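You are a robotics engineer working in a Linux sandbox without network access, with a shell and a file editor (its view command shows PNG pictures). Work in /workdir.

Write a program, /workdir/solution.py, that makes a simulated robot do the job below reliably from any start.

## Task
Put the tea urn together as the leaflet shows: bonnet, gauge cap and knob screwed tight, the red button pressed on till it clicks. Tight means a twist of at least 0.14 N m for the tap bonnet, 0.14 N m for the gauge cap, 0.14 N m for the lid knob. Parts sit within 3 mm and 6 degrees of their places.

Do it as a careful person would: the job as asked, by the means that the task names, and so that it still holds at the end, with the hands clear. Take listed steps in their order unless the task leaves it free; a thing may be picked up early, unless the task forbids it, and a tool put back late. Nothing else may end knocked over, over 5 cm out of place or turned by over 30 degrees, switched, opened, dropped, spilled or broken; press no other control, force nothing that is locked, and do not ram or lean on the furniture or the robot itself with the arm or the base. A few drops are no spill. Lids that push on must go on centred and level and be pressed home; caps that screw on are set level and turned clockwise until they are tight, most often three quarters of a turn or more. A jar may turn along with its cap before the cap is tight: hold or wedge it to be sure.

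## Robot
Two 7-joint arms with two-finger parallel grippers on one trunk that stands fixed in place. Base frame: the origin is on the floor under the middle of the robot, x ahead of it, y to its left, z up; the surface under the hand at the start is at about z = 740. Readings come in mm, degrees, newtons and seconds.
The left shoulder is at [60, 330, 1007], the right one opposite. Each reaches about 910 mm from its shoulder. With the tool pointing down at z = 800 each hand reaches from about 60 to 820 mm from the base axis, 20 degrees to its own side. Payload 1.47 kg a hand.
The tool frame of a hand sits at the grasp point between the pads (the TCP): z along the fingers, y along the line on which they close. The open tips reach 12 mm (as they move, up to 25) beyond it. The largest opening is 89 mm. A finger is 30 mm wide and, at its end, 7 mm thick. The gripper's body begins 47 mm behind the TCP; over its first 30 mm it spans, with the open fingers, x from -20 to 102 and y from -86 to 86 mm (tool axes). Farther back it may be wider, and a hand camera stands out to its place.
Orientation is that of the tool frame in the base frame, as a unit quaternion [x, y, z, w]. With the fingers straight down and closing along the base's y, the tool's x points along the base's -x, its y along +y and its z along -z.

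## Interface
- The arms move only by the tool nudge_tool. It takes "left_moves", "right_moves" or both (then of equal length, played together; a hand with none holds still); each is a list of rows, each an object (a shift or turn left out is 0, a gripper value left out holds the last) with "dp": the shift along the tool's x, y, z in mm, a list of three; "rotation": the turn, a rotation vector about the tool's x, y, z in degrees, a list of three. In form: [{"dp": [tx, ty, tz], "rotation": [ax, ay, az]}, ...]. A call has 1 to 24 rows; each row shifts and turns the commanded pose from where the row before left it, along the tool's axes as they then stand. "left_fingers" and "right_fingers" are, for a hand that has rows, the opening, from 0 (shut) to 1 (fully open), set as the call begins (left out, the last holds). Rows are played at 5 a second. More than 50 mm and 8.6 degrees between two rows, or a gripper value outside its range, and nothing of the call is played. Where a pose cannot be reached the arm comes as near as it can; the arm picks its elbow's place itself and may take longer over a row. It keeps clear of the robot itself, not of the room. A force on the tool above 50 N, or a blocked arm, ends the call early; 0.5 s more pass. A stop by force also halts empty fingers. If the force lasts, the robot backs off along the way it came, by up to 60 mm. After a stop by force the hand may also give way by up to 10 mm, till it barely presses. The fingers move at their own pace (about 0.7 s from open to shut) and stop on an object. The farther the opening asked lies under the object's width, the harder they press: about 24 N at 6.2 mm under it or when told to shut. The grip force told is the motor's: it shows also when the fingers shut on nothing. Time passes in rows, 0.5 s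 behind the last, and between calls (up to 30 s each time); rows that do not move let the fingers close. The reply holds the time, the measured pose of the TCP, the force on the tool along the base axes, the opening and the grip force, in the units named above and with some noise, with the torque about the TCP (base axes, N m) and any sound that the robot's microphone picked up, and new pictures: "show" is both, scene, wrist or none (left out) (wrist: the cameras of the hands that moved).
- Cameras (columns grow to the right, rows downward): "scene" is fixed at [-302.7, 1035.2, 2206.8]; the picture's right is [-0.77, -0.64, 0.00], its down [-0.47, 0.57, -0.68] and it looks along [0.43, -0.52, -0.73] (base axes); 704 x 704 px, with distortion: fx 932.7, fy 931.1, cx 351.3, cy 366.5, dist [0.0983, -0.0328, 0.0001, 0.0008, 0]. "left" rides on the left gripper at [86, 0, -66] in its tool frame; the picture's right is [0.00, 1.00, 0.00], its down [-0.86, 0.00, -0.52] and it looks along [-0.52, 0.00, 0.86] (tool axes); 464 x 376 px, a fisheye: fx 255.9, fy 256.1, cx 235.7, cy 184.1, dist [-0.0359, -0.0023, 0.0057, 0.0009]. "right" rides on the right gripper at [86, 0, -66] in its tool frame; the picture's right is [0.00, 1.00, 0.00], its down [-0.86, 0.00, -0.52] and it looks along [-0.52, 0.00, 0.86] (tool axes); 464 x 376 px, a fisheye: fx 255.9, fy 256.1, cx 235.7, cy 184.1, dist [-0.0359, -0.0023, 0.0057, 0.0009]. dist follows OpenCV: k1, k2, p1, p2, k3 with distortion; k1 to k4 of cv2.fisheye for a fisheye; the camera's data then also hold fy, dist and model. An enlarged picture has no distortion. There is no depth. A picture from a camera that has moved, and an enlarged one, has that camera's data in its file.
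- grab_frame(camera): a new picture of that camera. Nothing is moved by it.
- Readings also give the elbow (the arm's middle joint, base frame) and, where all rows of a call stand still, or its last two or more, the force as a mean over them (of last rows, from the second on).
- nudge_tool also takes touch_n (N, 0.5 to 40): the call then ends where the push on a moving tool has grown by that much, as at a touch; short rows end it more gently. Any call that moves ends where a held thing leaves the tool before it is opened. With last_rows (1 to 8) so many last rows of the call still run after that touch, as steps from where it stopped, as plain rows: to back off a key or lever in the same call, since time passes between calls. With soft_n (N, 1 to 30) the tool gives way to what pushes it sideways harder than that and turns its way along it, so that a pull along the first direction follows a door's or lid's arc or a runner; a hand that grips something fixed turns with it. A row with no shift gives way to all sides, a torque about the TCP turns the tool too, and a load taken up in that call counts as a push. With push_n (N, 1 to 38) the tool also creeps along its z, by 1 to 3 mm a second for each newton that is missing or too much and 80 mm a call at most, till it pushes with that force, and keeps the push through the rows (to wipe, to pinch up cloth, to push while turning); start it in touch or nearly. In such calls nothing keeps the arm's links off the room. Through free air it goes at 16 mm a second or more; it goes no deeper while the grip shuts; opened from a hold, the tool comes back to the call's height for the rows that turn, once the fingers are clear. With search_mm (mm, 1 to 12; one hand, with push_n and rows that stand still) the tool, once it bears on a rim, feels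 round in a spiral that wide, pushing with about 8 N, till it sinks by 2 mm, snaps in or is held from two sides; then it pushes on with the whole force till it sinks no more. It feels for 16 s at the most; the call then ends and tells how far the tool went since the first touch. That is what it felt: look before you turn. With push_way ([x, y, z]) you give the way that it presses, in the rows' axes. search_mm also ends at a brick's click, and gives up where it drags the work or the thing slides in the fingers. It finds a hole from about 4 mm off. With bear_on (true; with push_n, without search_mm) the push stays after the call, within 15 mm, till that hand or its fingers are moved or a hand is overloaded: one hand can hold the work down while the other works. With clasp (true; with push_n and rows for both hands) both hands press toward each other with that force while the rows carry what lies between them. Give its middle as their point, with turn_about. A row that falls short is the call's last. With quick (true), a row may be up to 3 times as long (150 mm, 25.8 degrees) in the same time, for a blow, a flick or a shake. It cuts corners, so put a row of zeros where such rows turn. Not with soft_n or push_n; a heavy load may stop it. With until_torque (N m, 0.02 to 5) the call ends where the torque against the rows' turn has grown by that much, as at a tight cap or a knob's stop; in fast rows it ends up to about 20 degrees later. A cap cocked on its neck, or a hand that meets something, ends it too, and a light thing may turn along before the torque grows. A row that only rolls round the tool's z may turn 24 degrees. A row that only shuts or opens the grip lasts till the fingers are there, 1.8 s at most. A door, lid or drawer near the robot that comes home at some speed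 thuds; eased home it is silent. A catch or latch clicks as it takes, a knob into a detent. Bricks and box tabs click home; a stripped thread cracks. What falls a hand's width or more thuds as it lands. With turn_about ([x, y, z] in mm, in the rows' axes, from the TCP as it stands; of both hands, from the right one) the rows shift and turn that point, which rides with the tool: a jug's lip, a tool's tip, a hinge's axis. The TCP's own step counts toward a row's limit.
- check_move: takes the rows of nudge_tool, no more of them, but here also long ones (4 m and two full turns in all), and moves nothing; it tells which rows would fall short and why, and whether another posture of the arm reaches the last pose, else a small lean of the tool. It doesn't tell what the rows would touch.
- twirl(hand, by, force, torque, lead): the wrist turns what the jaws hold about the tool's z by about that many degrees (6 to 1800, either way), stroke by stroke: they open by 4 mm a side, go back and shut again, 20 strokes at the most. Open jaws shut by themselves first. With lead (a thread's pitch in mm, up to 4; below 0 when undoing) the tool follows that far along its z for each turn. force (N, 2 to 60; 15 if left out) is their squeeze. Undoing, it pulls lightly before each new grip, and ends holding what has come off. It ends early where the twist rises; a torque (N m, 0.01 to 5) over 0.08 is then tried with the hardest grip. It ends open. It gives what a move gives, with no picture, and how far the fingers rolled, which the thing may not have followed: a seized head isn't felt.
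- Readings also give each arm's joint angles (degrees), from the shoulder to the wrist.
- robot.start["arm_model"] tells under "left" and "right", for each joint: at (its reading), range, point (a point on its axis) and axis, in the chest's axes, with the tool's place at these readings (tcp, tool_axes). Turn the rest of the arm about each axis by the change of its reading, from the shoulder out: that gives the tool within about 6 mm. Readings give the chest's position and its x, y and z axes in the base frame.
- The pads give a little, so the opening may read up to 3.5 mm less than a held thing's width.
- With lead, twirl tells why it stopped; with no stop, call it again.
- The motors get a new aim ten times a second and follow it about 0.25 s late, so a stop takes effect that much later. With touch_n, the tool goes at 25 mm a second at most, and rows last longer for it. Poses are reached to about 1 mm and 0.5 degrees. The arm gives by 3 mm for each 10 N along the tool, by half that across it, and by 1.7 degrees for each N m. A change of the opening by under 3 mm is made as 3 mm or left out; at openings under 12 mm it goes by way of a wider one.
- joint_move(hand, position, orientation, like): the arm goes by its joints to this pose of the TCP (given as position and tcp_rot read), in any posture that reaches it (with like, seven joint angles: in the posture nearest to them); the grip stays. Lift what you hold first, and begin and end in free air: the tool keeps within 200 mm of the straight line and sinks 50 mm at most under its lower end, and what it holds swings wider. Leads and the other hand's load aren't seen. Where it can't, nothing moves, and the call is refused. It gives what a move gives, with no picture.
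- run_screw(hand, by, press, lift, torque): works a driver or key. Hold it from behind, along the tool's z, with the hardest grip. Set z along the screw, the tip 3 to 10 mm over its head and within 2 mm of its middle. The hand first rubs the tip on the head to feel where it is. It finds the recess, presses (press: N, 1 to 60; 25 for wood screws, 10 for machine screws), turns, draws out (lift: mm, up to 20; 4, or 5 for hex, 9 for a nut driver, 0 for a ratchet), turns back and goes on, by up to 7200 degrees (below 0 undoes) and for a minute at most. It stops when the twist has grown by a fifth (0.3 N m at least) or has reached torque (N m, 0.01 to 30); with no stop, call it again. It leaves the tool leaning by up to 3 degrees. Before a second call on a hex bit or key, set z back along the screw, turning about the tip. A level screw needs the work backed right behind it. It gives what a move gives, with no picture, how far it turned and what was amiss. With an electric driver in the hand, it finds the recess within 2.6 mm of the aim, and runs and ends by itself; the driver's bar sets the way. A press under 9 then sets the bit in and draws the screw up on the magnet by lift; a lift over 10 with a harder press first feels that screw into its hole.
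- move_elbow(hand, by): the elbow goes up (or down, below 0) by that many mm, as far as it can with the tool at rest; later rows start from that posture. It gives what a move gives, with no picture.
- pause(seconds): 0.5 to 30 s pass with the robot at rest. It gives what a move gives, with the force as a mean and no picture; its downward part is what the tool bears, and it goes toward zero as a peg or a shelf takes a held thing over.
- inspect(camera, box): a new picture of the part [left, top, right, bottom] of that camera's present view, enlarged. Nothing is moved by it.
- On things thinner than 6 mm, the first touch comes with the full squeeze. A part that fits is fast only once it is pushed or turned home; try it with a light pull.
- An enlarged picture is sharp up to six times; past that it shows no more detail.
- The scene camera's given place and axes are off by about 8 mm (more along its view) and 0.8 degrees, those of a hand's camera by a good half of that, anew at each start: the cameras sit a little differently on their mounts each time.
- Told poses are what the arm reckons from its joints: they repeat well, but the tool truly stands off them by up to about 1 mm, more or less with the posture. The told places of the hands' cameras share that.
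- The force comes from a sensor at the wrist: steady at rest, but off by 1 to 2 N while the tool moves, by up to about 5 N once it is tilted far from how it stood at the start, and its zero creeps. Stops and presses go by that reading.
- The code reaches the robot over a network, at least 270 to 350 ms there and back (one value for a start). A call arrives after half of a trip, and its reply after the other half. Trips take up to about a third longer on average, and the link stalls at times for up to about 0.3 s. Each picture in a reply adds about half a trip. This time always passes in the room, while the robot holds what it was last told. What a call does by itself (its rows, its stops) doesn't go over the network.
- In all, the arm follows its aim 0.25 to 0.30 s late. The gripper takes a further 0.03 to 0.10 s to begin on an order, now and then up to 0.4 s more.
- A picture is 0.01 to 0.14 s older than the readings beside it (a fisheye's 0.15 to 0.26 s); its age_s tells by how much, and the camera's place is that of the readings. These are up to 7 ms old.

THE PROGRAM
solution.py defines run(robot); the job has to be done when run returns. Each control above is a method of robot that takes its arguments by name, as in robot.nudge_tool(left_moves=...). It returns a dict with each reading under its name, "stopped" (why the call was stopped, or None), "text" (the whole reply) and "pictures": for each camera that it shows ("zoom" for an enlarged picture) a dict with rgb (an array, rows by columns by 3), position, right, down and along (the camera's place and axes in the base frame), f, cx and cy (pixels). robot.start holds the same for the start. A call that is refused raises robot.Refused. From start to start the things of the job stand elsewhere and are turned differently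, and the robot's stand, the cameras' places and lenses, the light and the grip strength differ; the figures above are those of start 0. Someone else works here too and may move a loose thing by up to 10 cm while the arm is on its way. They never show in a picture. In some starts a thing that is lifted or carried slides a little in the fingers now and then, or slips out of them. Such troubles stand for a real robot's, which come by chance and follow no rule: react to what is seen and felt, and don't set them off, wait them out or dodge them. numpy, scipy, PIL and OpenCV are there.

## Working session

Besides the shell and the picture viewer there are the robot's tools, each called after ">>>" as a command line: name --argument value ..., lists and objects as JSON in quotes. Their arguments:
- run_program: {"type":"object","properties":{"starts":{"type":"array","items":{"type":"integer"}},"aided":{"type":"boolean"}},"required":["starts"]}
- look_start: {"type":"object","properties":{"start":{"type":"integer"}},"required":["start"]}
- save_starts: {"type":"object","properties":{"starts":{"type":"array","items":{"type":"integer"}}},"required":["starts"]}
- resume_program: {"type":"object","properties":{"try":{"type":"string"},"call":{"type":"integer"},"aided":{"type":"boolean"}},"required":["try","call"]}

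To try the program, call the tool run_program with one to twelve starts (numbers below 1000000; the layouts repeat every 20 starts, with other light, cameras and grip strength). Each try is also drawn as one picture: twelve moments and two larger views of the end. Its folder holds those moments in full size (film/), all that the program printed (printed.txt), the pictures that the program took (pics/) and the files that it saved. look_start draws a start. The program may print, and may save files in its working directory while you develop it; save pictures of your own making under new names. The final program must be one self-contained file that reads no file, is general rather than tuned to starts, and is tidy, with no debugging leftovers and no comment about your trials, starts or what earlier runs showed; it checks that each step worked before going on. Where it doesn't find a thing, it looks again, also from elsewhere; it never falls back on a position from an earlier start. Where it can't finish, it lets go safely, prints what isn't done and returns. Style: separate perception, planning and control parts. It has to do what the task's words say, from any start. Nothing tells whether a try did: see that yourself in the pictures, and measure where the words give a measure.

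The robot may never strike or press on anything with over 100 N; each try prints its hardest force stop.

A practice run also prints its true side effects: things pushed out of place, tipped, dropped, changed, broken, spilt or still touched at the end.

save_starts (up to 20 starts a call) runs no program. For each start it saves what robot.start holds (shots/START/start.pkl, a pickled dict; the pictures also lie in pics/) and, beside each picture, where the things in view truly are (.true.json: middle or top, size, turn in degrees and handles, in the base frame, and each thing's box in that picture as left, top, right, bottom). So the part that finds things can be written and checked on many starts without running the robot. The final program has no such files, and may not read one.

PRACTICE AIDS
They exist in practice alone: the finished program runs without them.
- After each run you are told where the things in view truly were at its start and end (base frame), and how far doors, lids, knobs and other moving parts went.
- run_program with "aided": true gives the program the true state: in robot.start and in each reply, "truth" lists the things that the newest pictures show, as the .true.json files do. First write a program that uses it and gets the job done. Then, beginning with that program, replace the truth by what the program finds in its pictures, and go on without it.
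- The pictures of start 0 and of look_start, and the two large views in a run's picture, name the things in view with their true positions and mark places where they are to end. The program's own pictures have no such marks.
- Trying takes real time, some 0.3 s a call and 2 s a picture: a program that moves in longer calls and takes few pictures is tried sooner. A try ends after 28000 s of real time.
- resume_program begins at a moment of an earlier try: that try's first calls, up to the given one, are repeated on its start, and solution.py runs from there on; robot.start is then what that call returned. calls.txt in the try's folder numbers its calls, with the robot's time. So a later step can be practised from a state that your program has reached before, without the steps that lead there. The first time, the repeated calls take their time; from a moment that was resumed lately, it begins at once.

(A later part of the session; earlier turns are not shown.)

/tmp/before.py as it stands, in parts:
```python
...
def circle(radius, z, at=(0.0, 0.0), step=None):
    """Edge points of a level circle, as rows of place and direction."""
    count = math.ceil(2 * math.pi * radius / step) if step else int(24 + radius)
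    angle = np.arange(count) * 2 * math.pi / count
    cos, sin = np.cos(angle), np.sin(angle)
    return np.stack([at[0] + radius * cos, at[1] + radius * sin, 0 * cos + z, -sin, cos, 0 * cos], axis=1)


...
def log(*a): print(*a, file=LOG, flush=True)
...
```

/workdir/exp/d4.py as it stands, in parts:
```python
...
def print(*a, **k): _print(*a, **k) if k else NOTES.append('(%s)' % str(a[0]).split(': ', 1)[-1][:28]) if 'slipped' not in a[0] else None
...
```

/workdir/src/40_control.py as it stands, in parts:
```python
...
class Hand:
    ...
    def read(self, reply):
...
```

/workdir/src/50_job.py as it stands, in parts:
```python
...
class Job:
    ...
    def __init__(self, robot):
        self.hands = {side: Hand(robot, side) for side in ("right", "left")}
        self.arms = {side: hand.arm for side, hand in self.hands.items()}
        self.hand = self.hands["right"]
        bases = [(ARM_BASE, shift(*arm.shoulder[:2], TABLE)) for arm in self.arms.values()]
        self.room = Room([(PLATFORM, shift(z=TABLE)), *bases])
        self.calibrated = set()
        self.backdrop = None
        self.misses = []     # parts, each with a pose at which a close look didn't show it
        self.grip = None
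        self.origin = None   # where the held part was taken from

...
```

View /tmp/m.png

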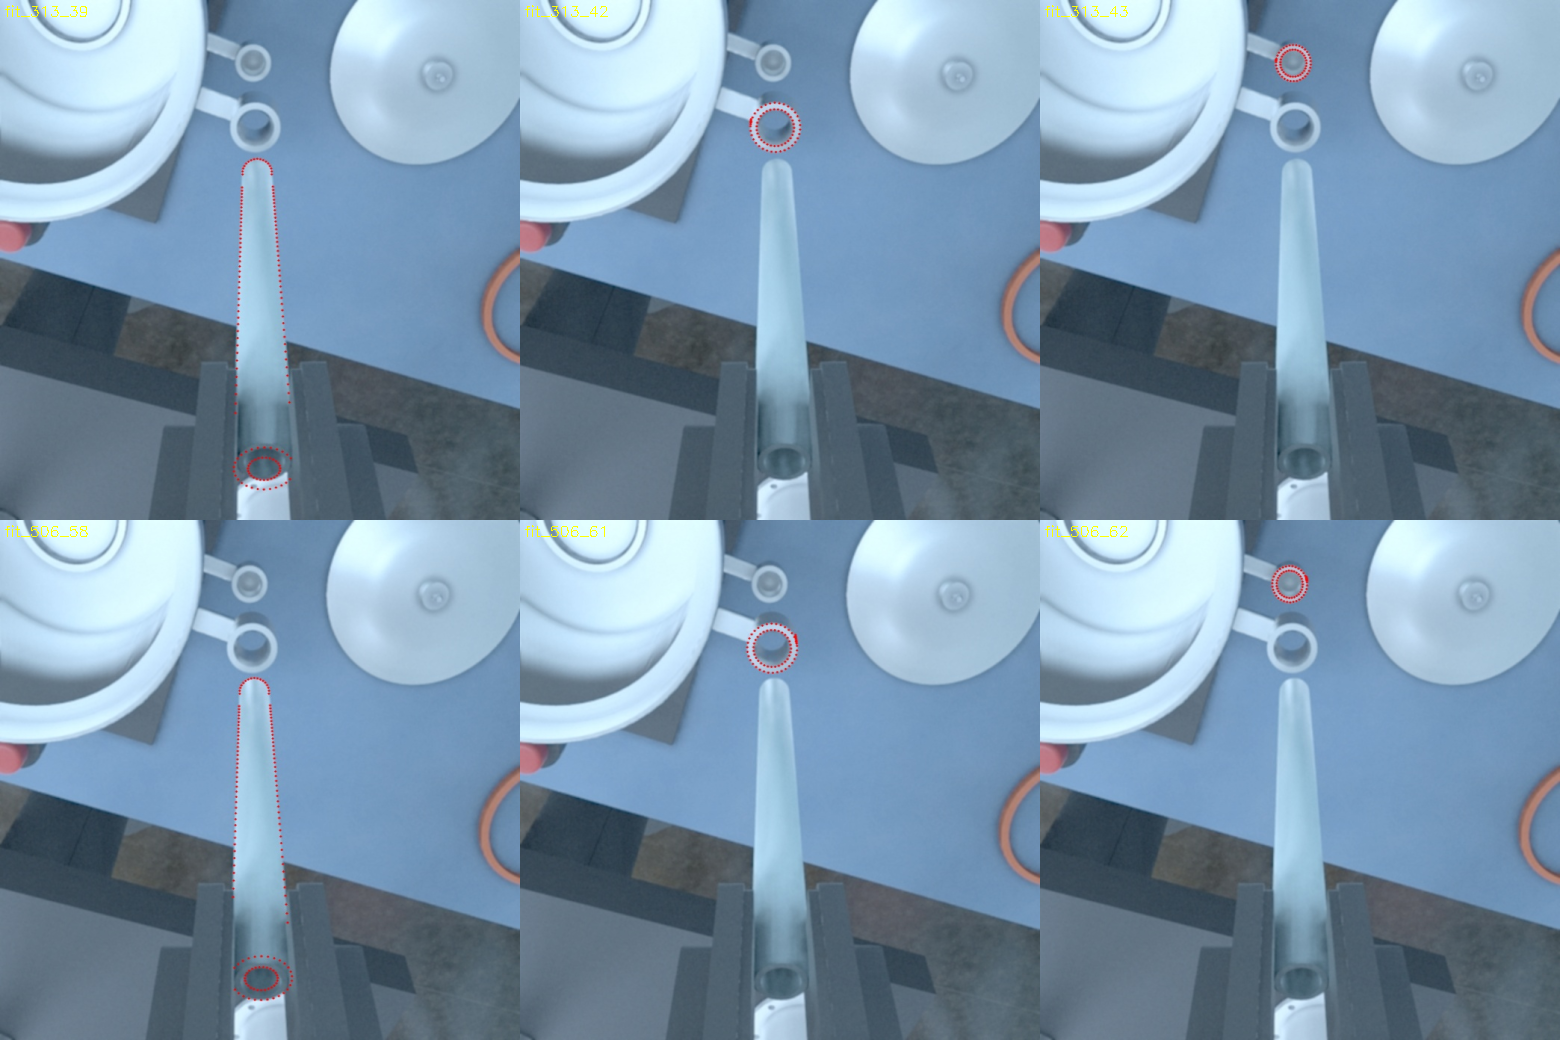

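```bash
cd /workdir; cat > tools/t_tube.py <<'EOF'
import re,glob,sys,numpy as np
num=lambda s:[float(x) for x in re.findall(r'-?\d+\.?\d*',s)]
rows=[]
for f in sorted(glob.glob('/workdir/runs/0[23][05679]_*/log.txt')):
    L=open(f).read().split('\n'); 
    idx=[i for i,l in enumerate(L) if l.startswith('plan gauge tube')]
    if not idx: continue
    i=idx[0]; pitch=L[i].split('pitch')[1].split()[0]
    j=next((k for k in range(i,min(i+60,len(L))) if 'inhand gauge tube' in L[k]),None)
    if j is None or any('TROUBLE' in l for l in L[i:j]): continue
    d=num(L[j-3].split(' d ')[1]); pick=next((num(l.split(' d ')[1]) for l in L[i:j] if ' fit ' in l),None)
    n=0; fx=0
    for l in L[j:]:
        if l.startswith(('TROUBLE','CHECK')): break
        n+=('gate 125' in l and 'True' in l)
        if l.startswith('#') and 'touch_n' in l: m=num(l.split(' f [')[1]); fx=max(fx,np.hypot(*m[:2]))
    top=d[0]+148*np.sin(np.radians(d[4])); topy=d[1]-148*np.sin(np.radians(d[3]))
    rows.append((f.split('/')[3],pitch,d[0],top,topy,d[2],d[6],n,fx))
for r in sorted(rows,key=lambda r:r[3]): print('%-14s p%-3s foot %5.1f top %5.1f y %5.1f dz %4.1f sup %.2f pecks %2d  lat %.1f'%r)
EOF
python3 tools/t_tube.py
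```

```text
035_start94    p0   foot   1.0 top  -1.1 y   0.5 dz  0.0 sup 0.88 pecks  0  lat 2.7
036_start105   p0   foot  -0.1 top  -1.0 y   0.1 dz -0.0 sup 0.86 pecks  0  lat 0.7
027_start64    p0   foot  -0.7 top  -0.9 y  -0.1 dz  0.0 sup 0.84 pecks  0  lat 0.8
027_start71    p0   foot  -0.8 top  -0.9 y   0.1 dz -0.0 sup 0.81 pecks  6  lat 2.5
035_start97    p0   foot  -0.0 top  -0.8 y  -0.2 dz  0.0 sup 0.80 pecks  0  lat 0.9
030_start76    p0   foot  -0.3 top  -0.8 y  -0.1 dz  0.0 sup 0.80 pecks  0  lat 0.9
030_start84    p0   foot  -0.1 top  -0.7 y  -0.3 dz  0.0 sup 0.83 pecks  0  lat 0.2
027_start69    p0   foot  -0.7 top  -0.6 y  -0.4 dz  0.0 sup 0.80 pecks  0  lat 0.4
035_start92    p0   foot   0.3 top  -0.6 y   0.8 dz  0.0 sup 0.84 pecks  0  lat 0.8
025_start57    p0   foot   0.8 top  -0.6 y   0.5 dz  0.0 sup 0.87 pecks  0  lat 1.1
036_start111   p0   foot   0.1 top  -0.5 y   0.3 dz  0.0 sup 0.90 pecks  0  lat 0.6
027_start72    p0   foot   0.7 top  -0.5 y  -0.0 dz  0.0 sup 0.80 pecks  0  lat 0.6
025_start60    p12  foot  -0.8 top  -0.5 y   0.2 dz -0.0 sup 0.73 pecks  0  lat 0.9
020_start34    p0   foot   0.1 top  -0.5 y   0.5 dz -0.0 sup 0.82 pecks  0  lat 0.5
027_start65    p0   foot   0.6 top  -0.5 y   0.2 dz -0.0 sup 0.78 pecks  0  lat 0.5
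020_start29    p0   foot   0.1 top  -0.4 y   0.6 dz -0.1 sup 0.77 pecks  0  lat 2.0
020_start37    p0   foot   0.7 top  -0.4 y   0.3 dz -0.0 sup 0.78 pecks  0  lat 0.4
035_start98    p0   foot   0.2 top  -0.3 y   0.0 dz  0.0 sup 0.79 pecks  0  lat 0.5
025_start53    p0   foot   1.1 top  -0.2 y   0.5 dz  0.0 sup 0.85 pecks  0  lat 0.8
030_start80    p12  foot   0.5 top  -0.2 y   0.6 dz -0.0 sup 0.72 pecks  0  lat 1.0
025_start52    p0   foot   1.2 top  -0.2 y   0.1 dz  0.1 sup 0.81 pecks  0  lat 0.4
035_start96    p0   foot   1.3 top  -0.2 y  -0.4 dz  0.0 sup 0.82 pecks  0  lat 0.4
036_start115   p12  foot   1.3 top  -0.2 y  -0.5 dz -0.0 sup 0.76 pecks  0  lat 1.0
027_start70    p0   foot   0.6 top  -0.2 y   0.0 dz  0.0 sup 0.82 pecks  0  lat 0.3
036_start100   p0   foot   0.7 top  -0.2 y  -0.3 dz -0.0 sup 0.80 pecks  0  lat 0.5
020_start32    p0   foot  -0.2 top  -0.2 y   0.4 dz -0.0 sup 0.67 pecks  0  lat 0.5
030_start78    p0   foot   1.2 top  -0.1 y   0.3 dz  0.0 sup 0.82 pecks  0  lat 0.5
020_start24    p0   foot   1.5 top  -0.1 y   0.5 dz -0.0 sup 0.83 pecks  0  lat 0.9
030_start79    p0   foot   0.7 top  -0.1 y  -0.3 dz  0.1 sup 0.85 pecks  0  lat 0.4
025_start54    p0   foot   0.5 top  -0.1 y   0.7 dz  0.1 sup 0.83 pecks  0  lat 0.9
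027_start68    p0   foot   0.8 top  -0.1 y   0.4 dz -0.0 sup 0.83 pecks  0  lat 0.8
035_start88    p0   foot   0.6 top  -0.0 y   0.4 dz -0.0 sup 0.84 pecks  0  lat 0.3
027_start67    p0   foot   0.3 top  -0.0 y   0.3 dz  0.0 sup 0.84 pecks  0  lat 0.5
035_start93    p0   foot   0.5 top  -0.0 y   0.1 dz  0.0 sup 0.87 pecks  0  lat 0.4
035_start99    p0   foot   0.7 top   0.1 y   0.5 dz  0.1 sup 0.83 pecks  0  lat 0.6
025_start58    p0   foot   0.9 top   0.1 y   0.3 dz  0.0 sup 0.80 pecks  0  lat 0.7
025_start56    p0   foot   0.8 top   0.2 y   0.6 dz  0.1 sup 0.85 pecks  0  lat 1.3
025_start63    p0   foot   1.1 top   0.2 y   0.1 dz  0.1 sup 0.82 pecks  0  lat 0.8
025_start61    p24  foot   0.3 top   0.3 y   0.2 dz  0.1 sup 0.84 pecks  1  lat 3.6
035_start91    p0   foot   0.4 top   0.3 y  -0.4 dz  0.1 sup 0.86 pecks  0  lat 0.7
035_start90    p0   foot   1.4 top   0.3 y   0.4 dz  0.1 sup 0.81 pecks  0  lat 0.4
027_start75    p12  foot   0.3 top   0.3 y  -0.2 dz  0.1 sup 0.81 pecks  0  lat 1.0
030_start87    p0   foot   1.9 top   0.3 y   0.3 dz  0.0 sup 0.89 pecks  0  lat 1.2
036_start104   p0   foot   1.8 top   0.4 y   0.3 dz  0.1 sup 0.88 pecks  0  lat 2.0
020_start30    p0   foot   2.1 top   0.4 y   0.1 dz -0.0 sup 0.73 pecks  0  lat 0.6
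020_start39    p0   foot   1.0 top   0.4 y   0.4 dz -0.0 sup 0.85 pecks  0  lat 0.5
027_start66    p0   foot   1.0 top   0.4 y  -0.3 dz  0.1 sup 0.85 pecks  0  lat 0.9
036_start102   p12  foot   0.2 top   0.4 y   0.8 dz  0.1 sup 0.81 pecks  0  lat 1.3
030_start85    p0   foot   1.0 top   0.4 y   0.1 dz -0.0 sup 0.85 pecks  0  lat 0.6
025_start59    p0   foot   0.7 top   0.5 y   0.3 dz  0.1 sup 0.81 pecks  0  lat 0.3
020_start20    p12  foot   0.4 top   0.5 y   0.2 dz  0.0 sup 0.63 pecks  0  lat 0.3
035_start95    p12  foot  -0.1 top   0.5 y   0.3 dz  0.1 sup 0.76 pecks  0  lat 3.2
036_start106   p0   foot   0.2 top   0.5 y   0.0 dz  0.1 sup 0.85 pecks  0  lat 1.2
030_start81    p24  foot   0.2 top   0.6 y  -0.5 dz  0.1 sup 0.88 pecks  0  lat 0.8
020_start36    p0   foot   0.8 top   0.6 y   0.6 dz  0.0 sup 0.81 pecks  0  lat 0.2
035_start89    p0   foot   1.6 top   0.6 y   0.3 dz  0.1 sup 0.85 pecks  0  lat 1.1
027_start73    p0   foot  -0.3 top   0.6 y   0.5 dz  0.0 sup 0.83 pecks 15  lat 4.0
030_start86    p0   foot   2.4 top   0.6 y  -0.2 dz  0.1 sup 0.85 pecks  0  lat 0.9
020_start38    p0   foot   1.3 top   0.6 y   0.4 dz -0.0 sup 0.72 pecks  0  lat 0.5
027_start74    p0   foot   1.6 top   0.7 y   0.6 dz  0.0 sup 0.79 pecks  0  lat 0.4
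030_start77    p0   foot   1.7 top   0.8 y   0.4 dz  0.1 sup 0.85 pecks  0  lat 0.6
036_start107   p0   foot   1.8 top   0.8 y   0.1 dz  0.1 sup 0.86 pecks  0  lat 0.8
036_start103   p0   foot   0.1 top   0.9 y   0.8 dz  0.1 sup 0.81 pecks  0  lat 1.2
020_start35    p12  foot   0.4 top   0.9 y   0.1 dz  0.1 sup 0.68 pecks  0  lat 0.4
020_start22    p12  foot   0.1 top   1.0 y   0.1 dz  0.1 sup 0.63 pecks  3  lat 3.8
036_start112   p0   foot   1.4 top   1.2 y  -0.4 dz  0.1 sup 0.83 pecks  0  lat 0.7
036_start101   p24  foot   1.8 top   1.2 y  -0.3 dz  0.1 sup 0.81 pecks  0  lat 1.3
030_start82    p12  foot   1.6 top   1.3 y  -0.2 dz  0.1 sup 0.81 pecks  0  lat 0.6
025_start55    p12  foot   0.8 top   1.5 y   0.5 dz  0.1 sup 0.78 pecks 15  lat 4.5
036_start114   p0   foot   0.4 top   2.1 y   0.5 dz  0.2 sup 0.88 pecks 15  lat 0.9
```

```bash
cd /workdir; cat > /tmp/t2.py <<'EOF'
import sys,glob,pickle,zlib,base64,re,cv2,numpy as np
f='/workdir/runs/036_start114/'
st=pickle.loads(zlib.decompress(base64.b64decode(open(f+'state_889_surveyed.b64').read())))
ims=[np.clip(b/20.*255,0,255).astype(np.uint8) for b in st['backdrop'][:2]]
cl=cv2.resize(st['clutter'][0].astype(np.float32),ims[0].shape[::-1]); br=cv2.resize(st['brink'][0].astype(np.float32),ims[0].shape[::-1])
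ims.append(((cl<0)*255+(br<0)*100).clip(0,255).astype(np.uint8))
P=[]
for l in open(f+'log.txt'):
    if l.startswith('search'):
        parts=l.split('] [array'); 
        print(l[:900])
        P+= [[float(x) for x in m.replace(',',' ').split()] for m in re.findall(r'array\(\[([^\]]*)\]',l)]
out=[]
for im in ims:
    im=cv2.cvtColor(cv2.resize(im,None,fx=1.7,fy=1.7),cv2.COLOR_GRAY2BGR)
    for p in P: cv2.circle(im,(int((p[0]-100)/3*1.7),int((p[1]+760)/3*1.7)),5,(0,0,255),1)
    out.append(im)
cv2.imwrite('/tmp/m.png',np.hstack(out))
EOF
python3 /tmp/t2.py | cut -c1-700
```

```text
search lid knob [array([751. ,  24.5, 740. ])] [array([748.23,  26.86, 740.  ]), array([935.5, 104. , 740. ]), array([ 607.75, -641.5 ,  740.  ]), array([ 763.75, -744.25,  740.  ]), array([ 348.25, -751.  ,  740.  ])] [array([751.  ,  25.25, 740.  ]), array([935.5, 104. , 740. ]), array([ 607.75, -641.5 ,  740.  ]), array([ 763.75, -744.25,  740.  ])]

search lid knob [array([749.5,  24.5, 740. ])] [array([748.75,  23.  , 740.  ]), array([901.75,  59.75, 740.  ]), array([837.44, 115.08, 740.  ]), array([ 710.79, -717.44,  740.  ]), array([ 545.49, -711.23,  740.  ]), array([ 916.17, -604.87,  740.  ]), array([ 810.25, -739.  ,  740.  ]), array([ 875.5, -608.5,  740. ])] [array([751.15,  22.7 , 740.  ]), array([903.25,  59.75, 740.  ]), array([ 712.12, -720.4 ,  740.  ]), array([ 526.75, -729.25,  740.  ]), array([ 916.17, -604.87,  740.  ]), array([ 558.79, -667.08,  740.  ]), array([ 810.25, -739.  ,  740.  ]), array([ 875.5, -608.5,  740. ])]

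search lid knob [array([749.5,  24.5, 740. ])] [array([754.04,  23.33, 740.  ]), array([909.28,  48.71, 740.  ]), array([895.75, 244.25, 740.  ]), array([ 631.  , -448.75,  740.  ]), array([ 706.47, -695.62,  740.  ]), array([ 273.97, -533.23,  740.  ]), array([ 491.5 , -592.75,  740.  ]), array([ 562.7 , -652.93,  740.  ]), array([ 763.75, -744.25,  740.  ]), array([ 639.25, -621.25,  740.  ])] [array([868.  ,  31.25, 740.  ]), array([753.45,  14.89, 740.  ]), array([ 631.  , -448.75,  740.  ]), array([ 709.98, -677.42,  740.  ]), array([ 491.5 , -592.75,  740.  ]), array([ 562.7 , -652.93,  740.  ]), array([ 763.75, -744.25,  740.  ]), array([ 702.25, -730.75,  740.  ]), array([ 639.25, -6
```

View /tmp/m.png

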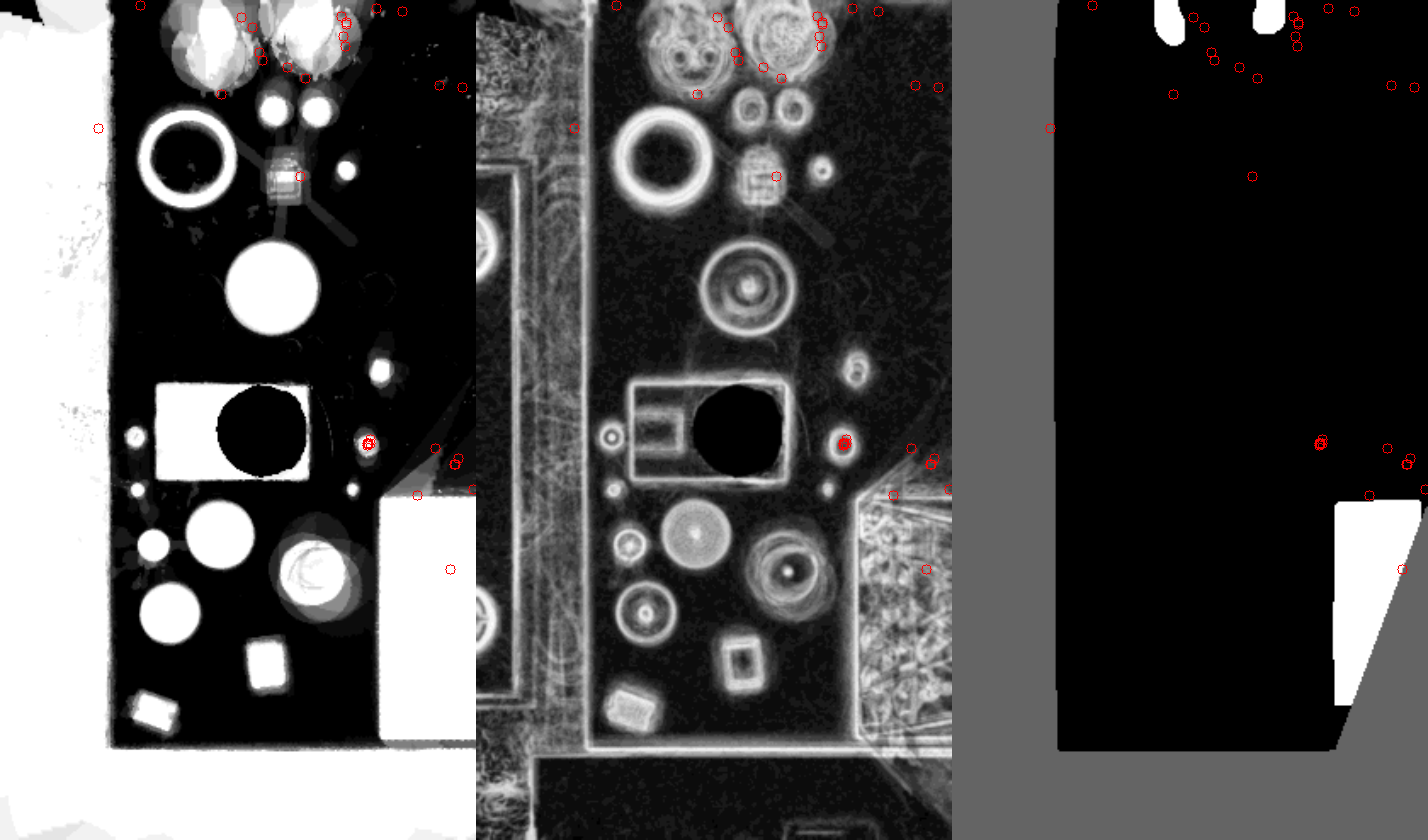

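```bash
cd /workdir; cat > /tmp/t3.py <<'EOF'
import re,glob,numpy as np
num=lambda s:[float(x) for x in re.findall(r'-?\d+\.?\d*',s)]
R=[]
for f in sorted(glob.glob('/workdir/runs/0[23][0-9]_*/log.txt')):
    if f.split('/')[3][:3]<'024': continue
    L=open(f).read().split('\n'); last=None
    for i,l in enumerate(L):
        if l.startswith('   found'):
            name=l[9:l.index('[')].strip(); v=num(l[l.index('['):]); nv=0
            for k in range(i-1,0,-1):
                if L[k].startswith(('   found','search','   set down','TROUBLE')): break
                nv+='inspect' in L[k]
            nxt=next((x for x in L[i+1:] if x.startswith(('plan','search','   found','TROUBLE'))),'')
            gap=next((x for x in L[i+1:] if x.startswith(('   gap','search','   found','TROUBLE'))),'')
            R.append((v[5],f.split('/')[3],name,v[:3],v[3],v[4],nv,nxt[:6].strip(),gap[:14].strip()))
print(len(R),'>=.95:',sum(r[0]>=.95 for r in R), 'of which not taken', [r for r in R if r[0]>=.95 and r[7]!='plan'])
for r in sorted(R):
    if .6<r[0]<.95: print(r[0],r[1],r[2],np.round(r[3]).astype(int).tolist(),'t',r[4],'low',r[5],'views',r[6],r[7],r[8])
EOF
python3 /tmp/t3.py | cut -c1-900 | head -70
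```

```text
394 >=.95: 181 of which not taken [(0.98, '024_start20', 'pump stem', [411.19, 327.73, 801.4], 0.0, 0.4, 3, 'plan p', 'gap 8.8 28.'), (1.0, '024_start20', 'gauge cap', [640.44, -422.58, 754.65], 180.0, 0.6, 3, 'plan g', 'gap 30.0 27'), (1.0, '024_start20', 'gauge tube', [728.0, -353.75, 747.21], 91.0, 0.8, 3, 'plan g', 'gap 12.0 27'), (1.0, '024_start20', 'gauge tube', [620.97, -124.46, 746.11], 90.0, 0.3, 3, 'plan g', 'gap 11.6 27'), (1.0, '024_start20', 'gauge tube', [630.0, -112.56, 747.62], 90.0, 1.3, 3, 'plan g', 'gap 12.0 27'), (1.0, '024_start20', 'gauge tube', [627.94, -115.76, 747.38], 90.0, 1.1, 3, 'plan g', 'gap 11.6 27'), (1.0, '024_start20', 'gauge tube', [630.67, -118.25, 746.77], 90.0, 0.8, 3, 'plan g', 'gap 12.0 28'), (1.0, '024_start20', 'gauge tube', [662.66, -123.46, 746.71], 90.0, 0.6, 3, 'plan g', 'TROUBLE gauge'), (0.99, '024_start21', 'gauge cap', [592.02, -532.97,
0.61 024_start24 tap bonnet [607, -218, 747] t 173.0 low -3.4 views 3 fou found tap b
0.62 024_start21 tap bonnet [737, -739, 755] t 93.0 low -1.6 views 1 fou found tap b
0.62 024_start24 tap bonnet [349, -92, 751] t 16.0 low -1.5 views 2 fou found tap b
0.62 025_start55 gauge tube [692, -768, 765] t 103.0 low 1.9 views 2 fou found gauge
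0.62 027_start73 pump stem [858, -20, 777] t 122.0 low 1.7 views 1 fou found pump
0.63 024_start21 tap bonnet [376, 3, 747] t 178.0 low -1.6 views 3 search search tap bon
0.63 024_start23 drip pan [495, -233, 767] t 89.0 low -1.1 views 2 fou found drip
0.63 024_start24 tap bonnet [664, -10, 746] t 175.0 low -3.5 views 3 search search tap bon
0.63 024_start25 lid knob [460, 183, 752] t 11.0 low -1.8 views 2 fou found lid k
0.63 025_start52 lid knob [606, -503, 759] t 89.0 low 0.4 views 3 fou found lid k
0.63 025_start55 gauge tube [539, -742, 766] t 93.0 low 17.0 views 3 fou found gauge
0.63 030_start83 tap spring [707, -761, 749] t 55.0 low 0.6 views 1 fou found tap s
0.64 024_start21 tap bonnet [530, -743, 757] t 90.0 low 0.9 views 2  
0.65 024_start23 drip pan [488, -208, 752] t 3.0 low -1.3 views 2 search search drip pa
0.65 024_start23 drip pan [493, -209, 751] t 177.0 low -1.4 views 2 fou found drip
0.65 024_start23 drip pan [493, -210, 751] t 174.0 low -4.0 views 2 fou found drip
0.65 025_start55 gauge tube [682, -762, 773] t 111.0 low -0.9 views 2 plan g TROUBLE gauge
0.65 027_start73 pump stem [642, -751, 759] t 101.0 low 3.9 views 2 fou found pump
0.65 028_start73 pump stem [644, -723, 779] t 76.0 low 0.1 views 2 fou found pump
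0.65 031_start20 red tap button [288, 2, 752] t 57.0 low -0.8 views 3 plan r gap 0.0 22.
0.65 031_start30 pump stem [565, 195, 806] t 6.0 low 2.6 views 2 fou found pump
0.66 024_start21 tap bonnet [735, -738, 757] t 90.0 low 0.8 views 1 fou found tap b
0.66 024_start24 tap bonnet [350, -92, 751] t 16.0 low -1.4 views 2 search search tap bon
0.66 024_start24 tap bonnet [350, -92, 751] t 15.0 low -1.2 views 2 fou found tap b
0.66 024_start24 tap bonnet [607, -218, 750] t 175.0 low 0.0 views 3 fou found tap b
0.67 024_start21 tap bonnet [376, 3, 747] t 178.0 low -1.5 views 3 fou found tap b
0.67 025_start52 lid knob [607, -504, 759] t 88.0 low 1.2 views 3 fou found lid k
0.67 027_start73 pump stem [665, -747, 773] t 120.0 low -0.0 views 2 search search pump st
0.68 024_start24 tap bonnet [349, -92, 751] t 16.0 low -1.3 views 2 fou found tap b
0.68 025_start52 lid knob [607, -504, 759] t 89.0 low 0.4 views 3 fou found lid k
0.68 027_start73 pump stem [420, -71, 782] t 72.0 low -0.4 views 2 fou found pump
0.68 028_start73 pump stem [641, -752, 760] t 101.0 low 5.3 views 2 fou found pump
0.68 028_start73 pump stem [664, -760, 775] t 122.0 low 0.4 views 2 search search pump st
0.68 030_start83 tap spring [709, -765, 750] t 54.0 low 1.2 views 1 fou found tap s
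0.69 024_start24 tap bonnet [349, -92, 751] t 16.0 low -1.5 views 2 fou found tap b
0.69 031_start30 white filter disc [350, 316, 774] t 20.0 low 2.3 views 3 fou found white
0.71 030_start83 tap spring [679, -736, 748] t 114.0 low 0.3 views 1 fou found tap s
0.72 024_start24 tap bonnet [664, -5, 747] t 179.0 low -1.2 views 3 search search tap bon
0.73 028_start73 pump stem [645, -739, 753] t 101.0 low -1.5 views 2 fou found pump
0.75 031_start25 leaf basket [520, 189, 763] t 2.0 low -1.5 views 3 fou found leaf
0.75 031_start31 drip grid [494, 127, 756] t 0.0 low 2.1 views 3 fou found drip
0.76 027_start73 pump stem [644, -721, 778] t 81.0 low 3.8 views 2 fou found pump
0.77 036_start114 lid knob [787, -779, 761] t 112.0 low 0.3 views 1 search search lid kno
0.78 024_start28 lid knob [362, 2, 755] t 11.0 low 0.3 views 2 plan t gap 29.0 27
0.78 031_start23 tap spring [616, -160, 752] t 92.0 low 5.6 views 1 TROUBL TROUBLE tap sp
0.79 024_start27 tap spring [502, -239, 746] t 92.0 low -0.1 views 3 plan t gap 14.1 27
0.79 024_start30 tap spring [629, 87, 746] t 86.0 low -0.7 views 3 plan t gap 14.0 28
0.79 031_start22 tap spring [566, -462, 746] t 92.0 low -0.4 views 3 plan t gap 13.9 24
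0.79 031_start25 leaf basket [385, -611, 769] t 2.0 low 4.2 views 3 fou found leaf
0.79 031_start26 sealing ring [547, -414, 749] t 2.0 low 1.1 views 3 plan s gap 8.8 28.
0.8 024_start28 tap spring [337, -9, 746] t 0.0 low 0.5 views 3 plan t gap 7.9 28.
0.8 024_start29 tap spring [529, -204, 746] t 88.0 low 0.2 views 3 plan t gap 13.2 27
0.8 024_start31 tap spring [444, 56, 746] t 86.0 low -0.9 views 2 TROUBL TROUBLE tap sp
0.81 031_start23 tap spring [618, -164, 753] t 87.0 low 6.8 views 1 TROUBL TROUBLE tap sp
0.81 036_start114 lid knob [676, -703, 760] t 72.0 low -0.1 views 1 search search lid kno
0.82 024_start22 tap spring [325, -177, 747] t 0.0 low 1.0 views 3  
0.82 031_start24 tap spring [268, -124, 748] t 12.0 low 1.1 views 3 plan t gap 15.2 20
0.83 024_start23 tap spring [476, 124, 747] t 0.0 low 0.7 views 3 plan p gap 8.8 28.
0.83 024_start24 tap spring [517, -370, 747] t 0.0 low 0.9 views 3 plan l gap 35.5 20
0.83 025_start62 tap spring [714, -393, 747] t 0.0 low 0.9 views 3 plan t gap 14.8 27
0.83 031_start22 tap spring [377, -95, 747] t 0.0 low 0.8 views 3 plan t gap 13.9 23
0.83 031_start25 leaf basket [520, 189, 764] t 3.0 low -1.5 views 2 plan l TROUBLE leaf b
0.83 031_start31 tap spring [524, -495, 749] t 25.0 low 0.8 views 3 plan t gap 15.2 22
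0.84 024_start20 tap spring [564, -298, 746] t 0.0 low 0.5 views 3 plan p gap 8.8 28.
0.84 024_start21 tap spring [682, -410, 747] t 0.0 low 0.7 views 3 plan g gap 28.9 27
0.84 024_start22 tap spring [739, -382, 747] t 85.0 low 0.2 views 3 plan t gap 13.9 23
0.84 024_start27 tap spring [343, -149, 745] t 89.0 low -1.0 views 1 plan t gap 14.1 27
0.84 024_start30 tap spring [536, -87, 747] t 0.0 low 1.0 views 3 plan d gap 56.0 28
0.84 031_start23 pump stem [691, -301, 753] t 100.0 low -1.4 views 3 plan p gap 25.2 28
```

```bash
cd /workdir; wc -l src/*; grep -n "fit.count\|LIKELY" src/* | head -30
```

```text
   277 src/00_geometry.py
   264 src/10_models.py
   477 src/20_perception.py
   661 src/30_planning.py
   209 src/40_control.py
   184 src/45_grip.py
   402 src/50_job.py
  2474 total
src/20_perception.py:477:    return shift(z=-lowest * (abs(lowest) < 3)) @ pose, fit.support * (lowest > -3.5 and fit.count > 60)
src/50_job.py:13:SURE, LIKELY = 0.75, 0.62   # shares of a part's edges that show in a close look
src/50_job.py:113:        best = LIKELY
src/50_job.py:121:        if best > LIKELY:
src/50_job.py:123:        return best > LIKELY
```

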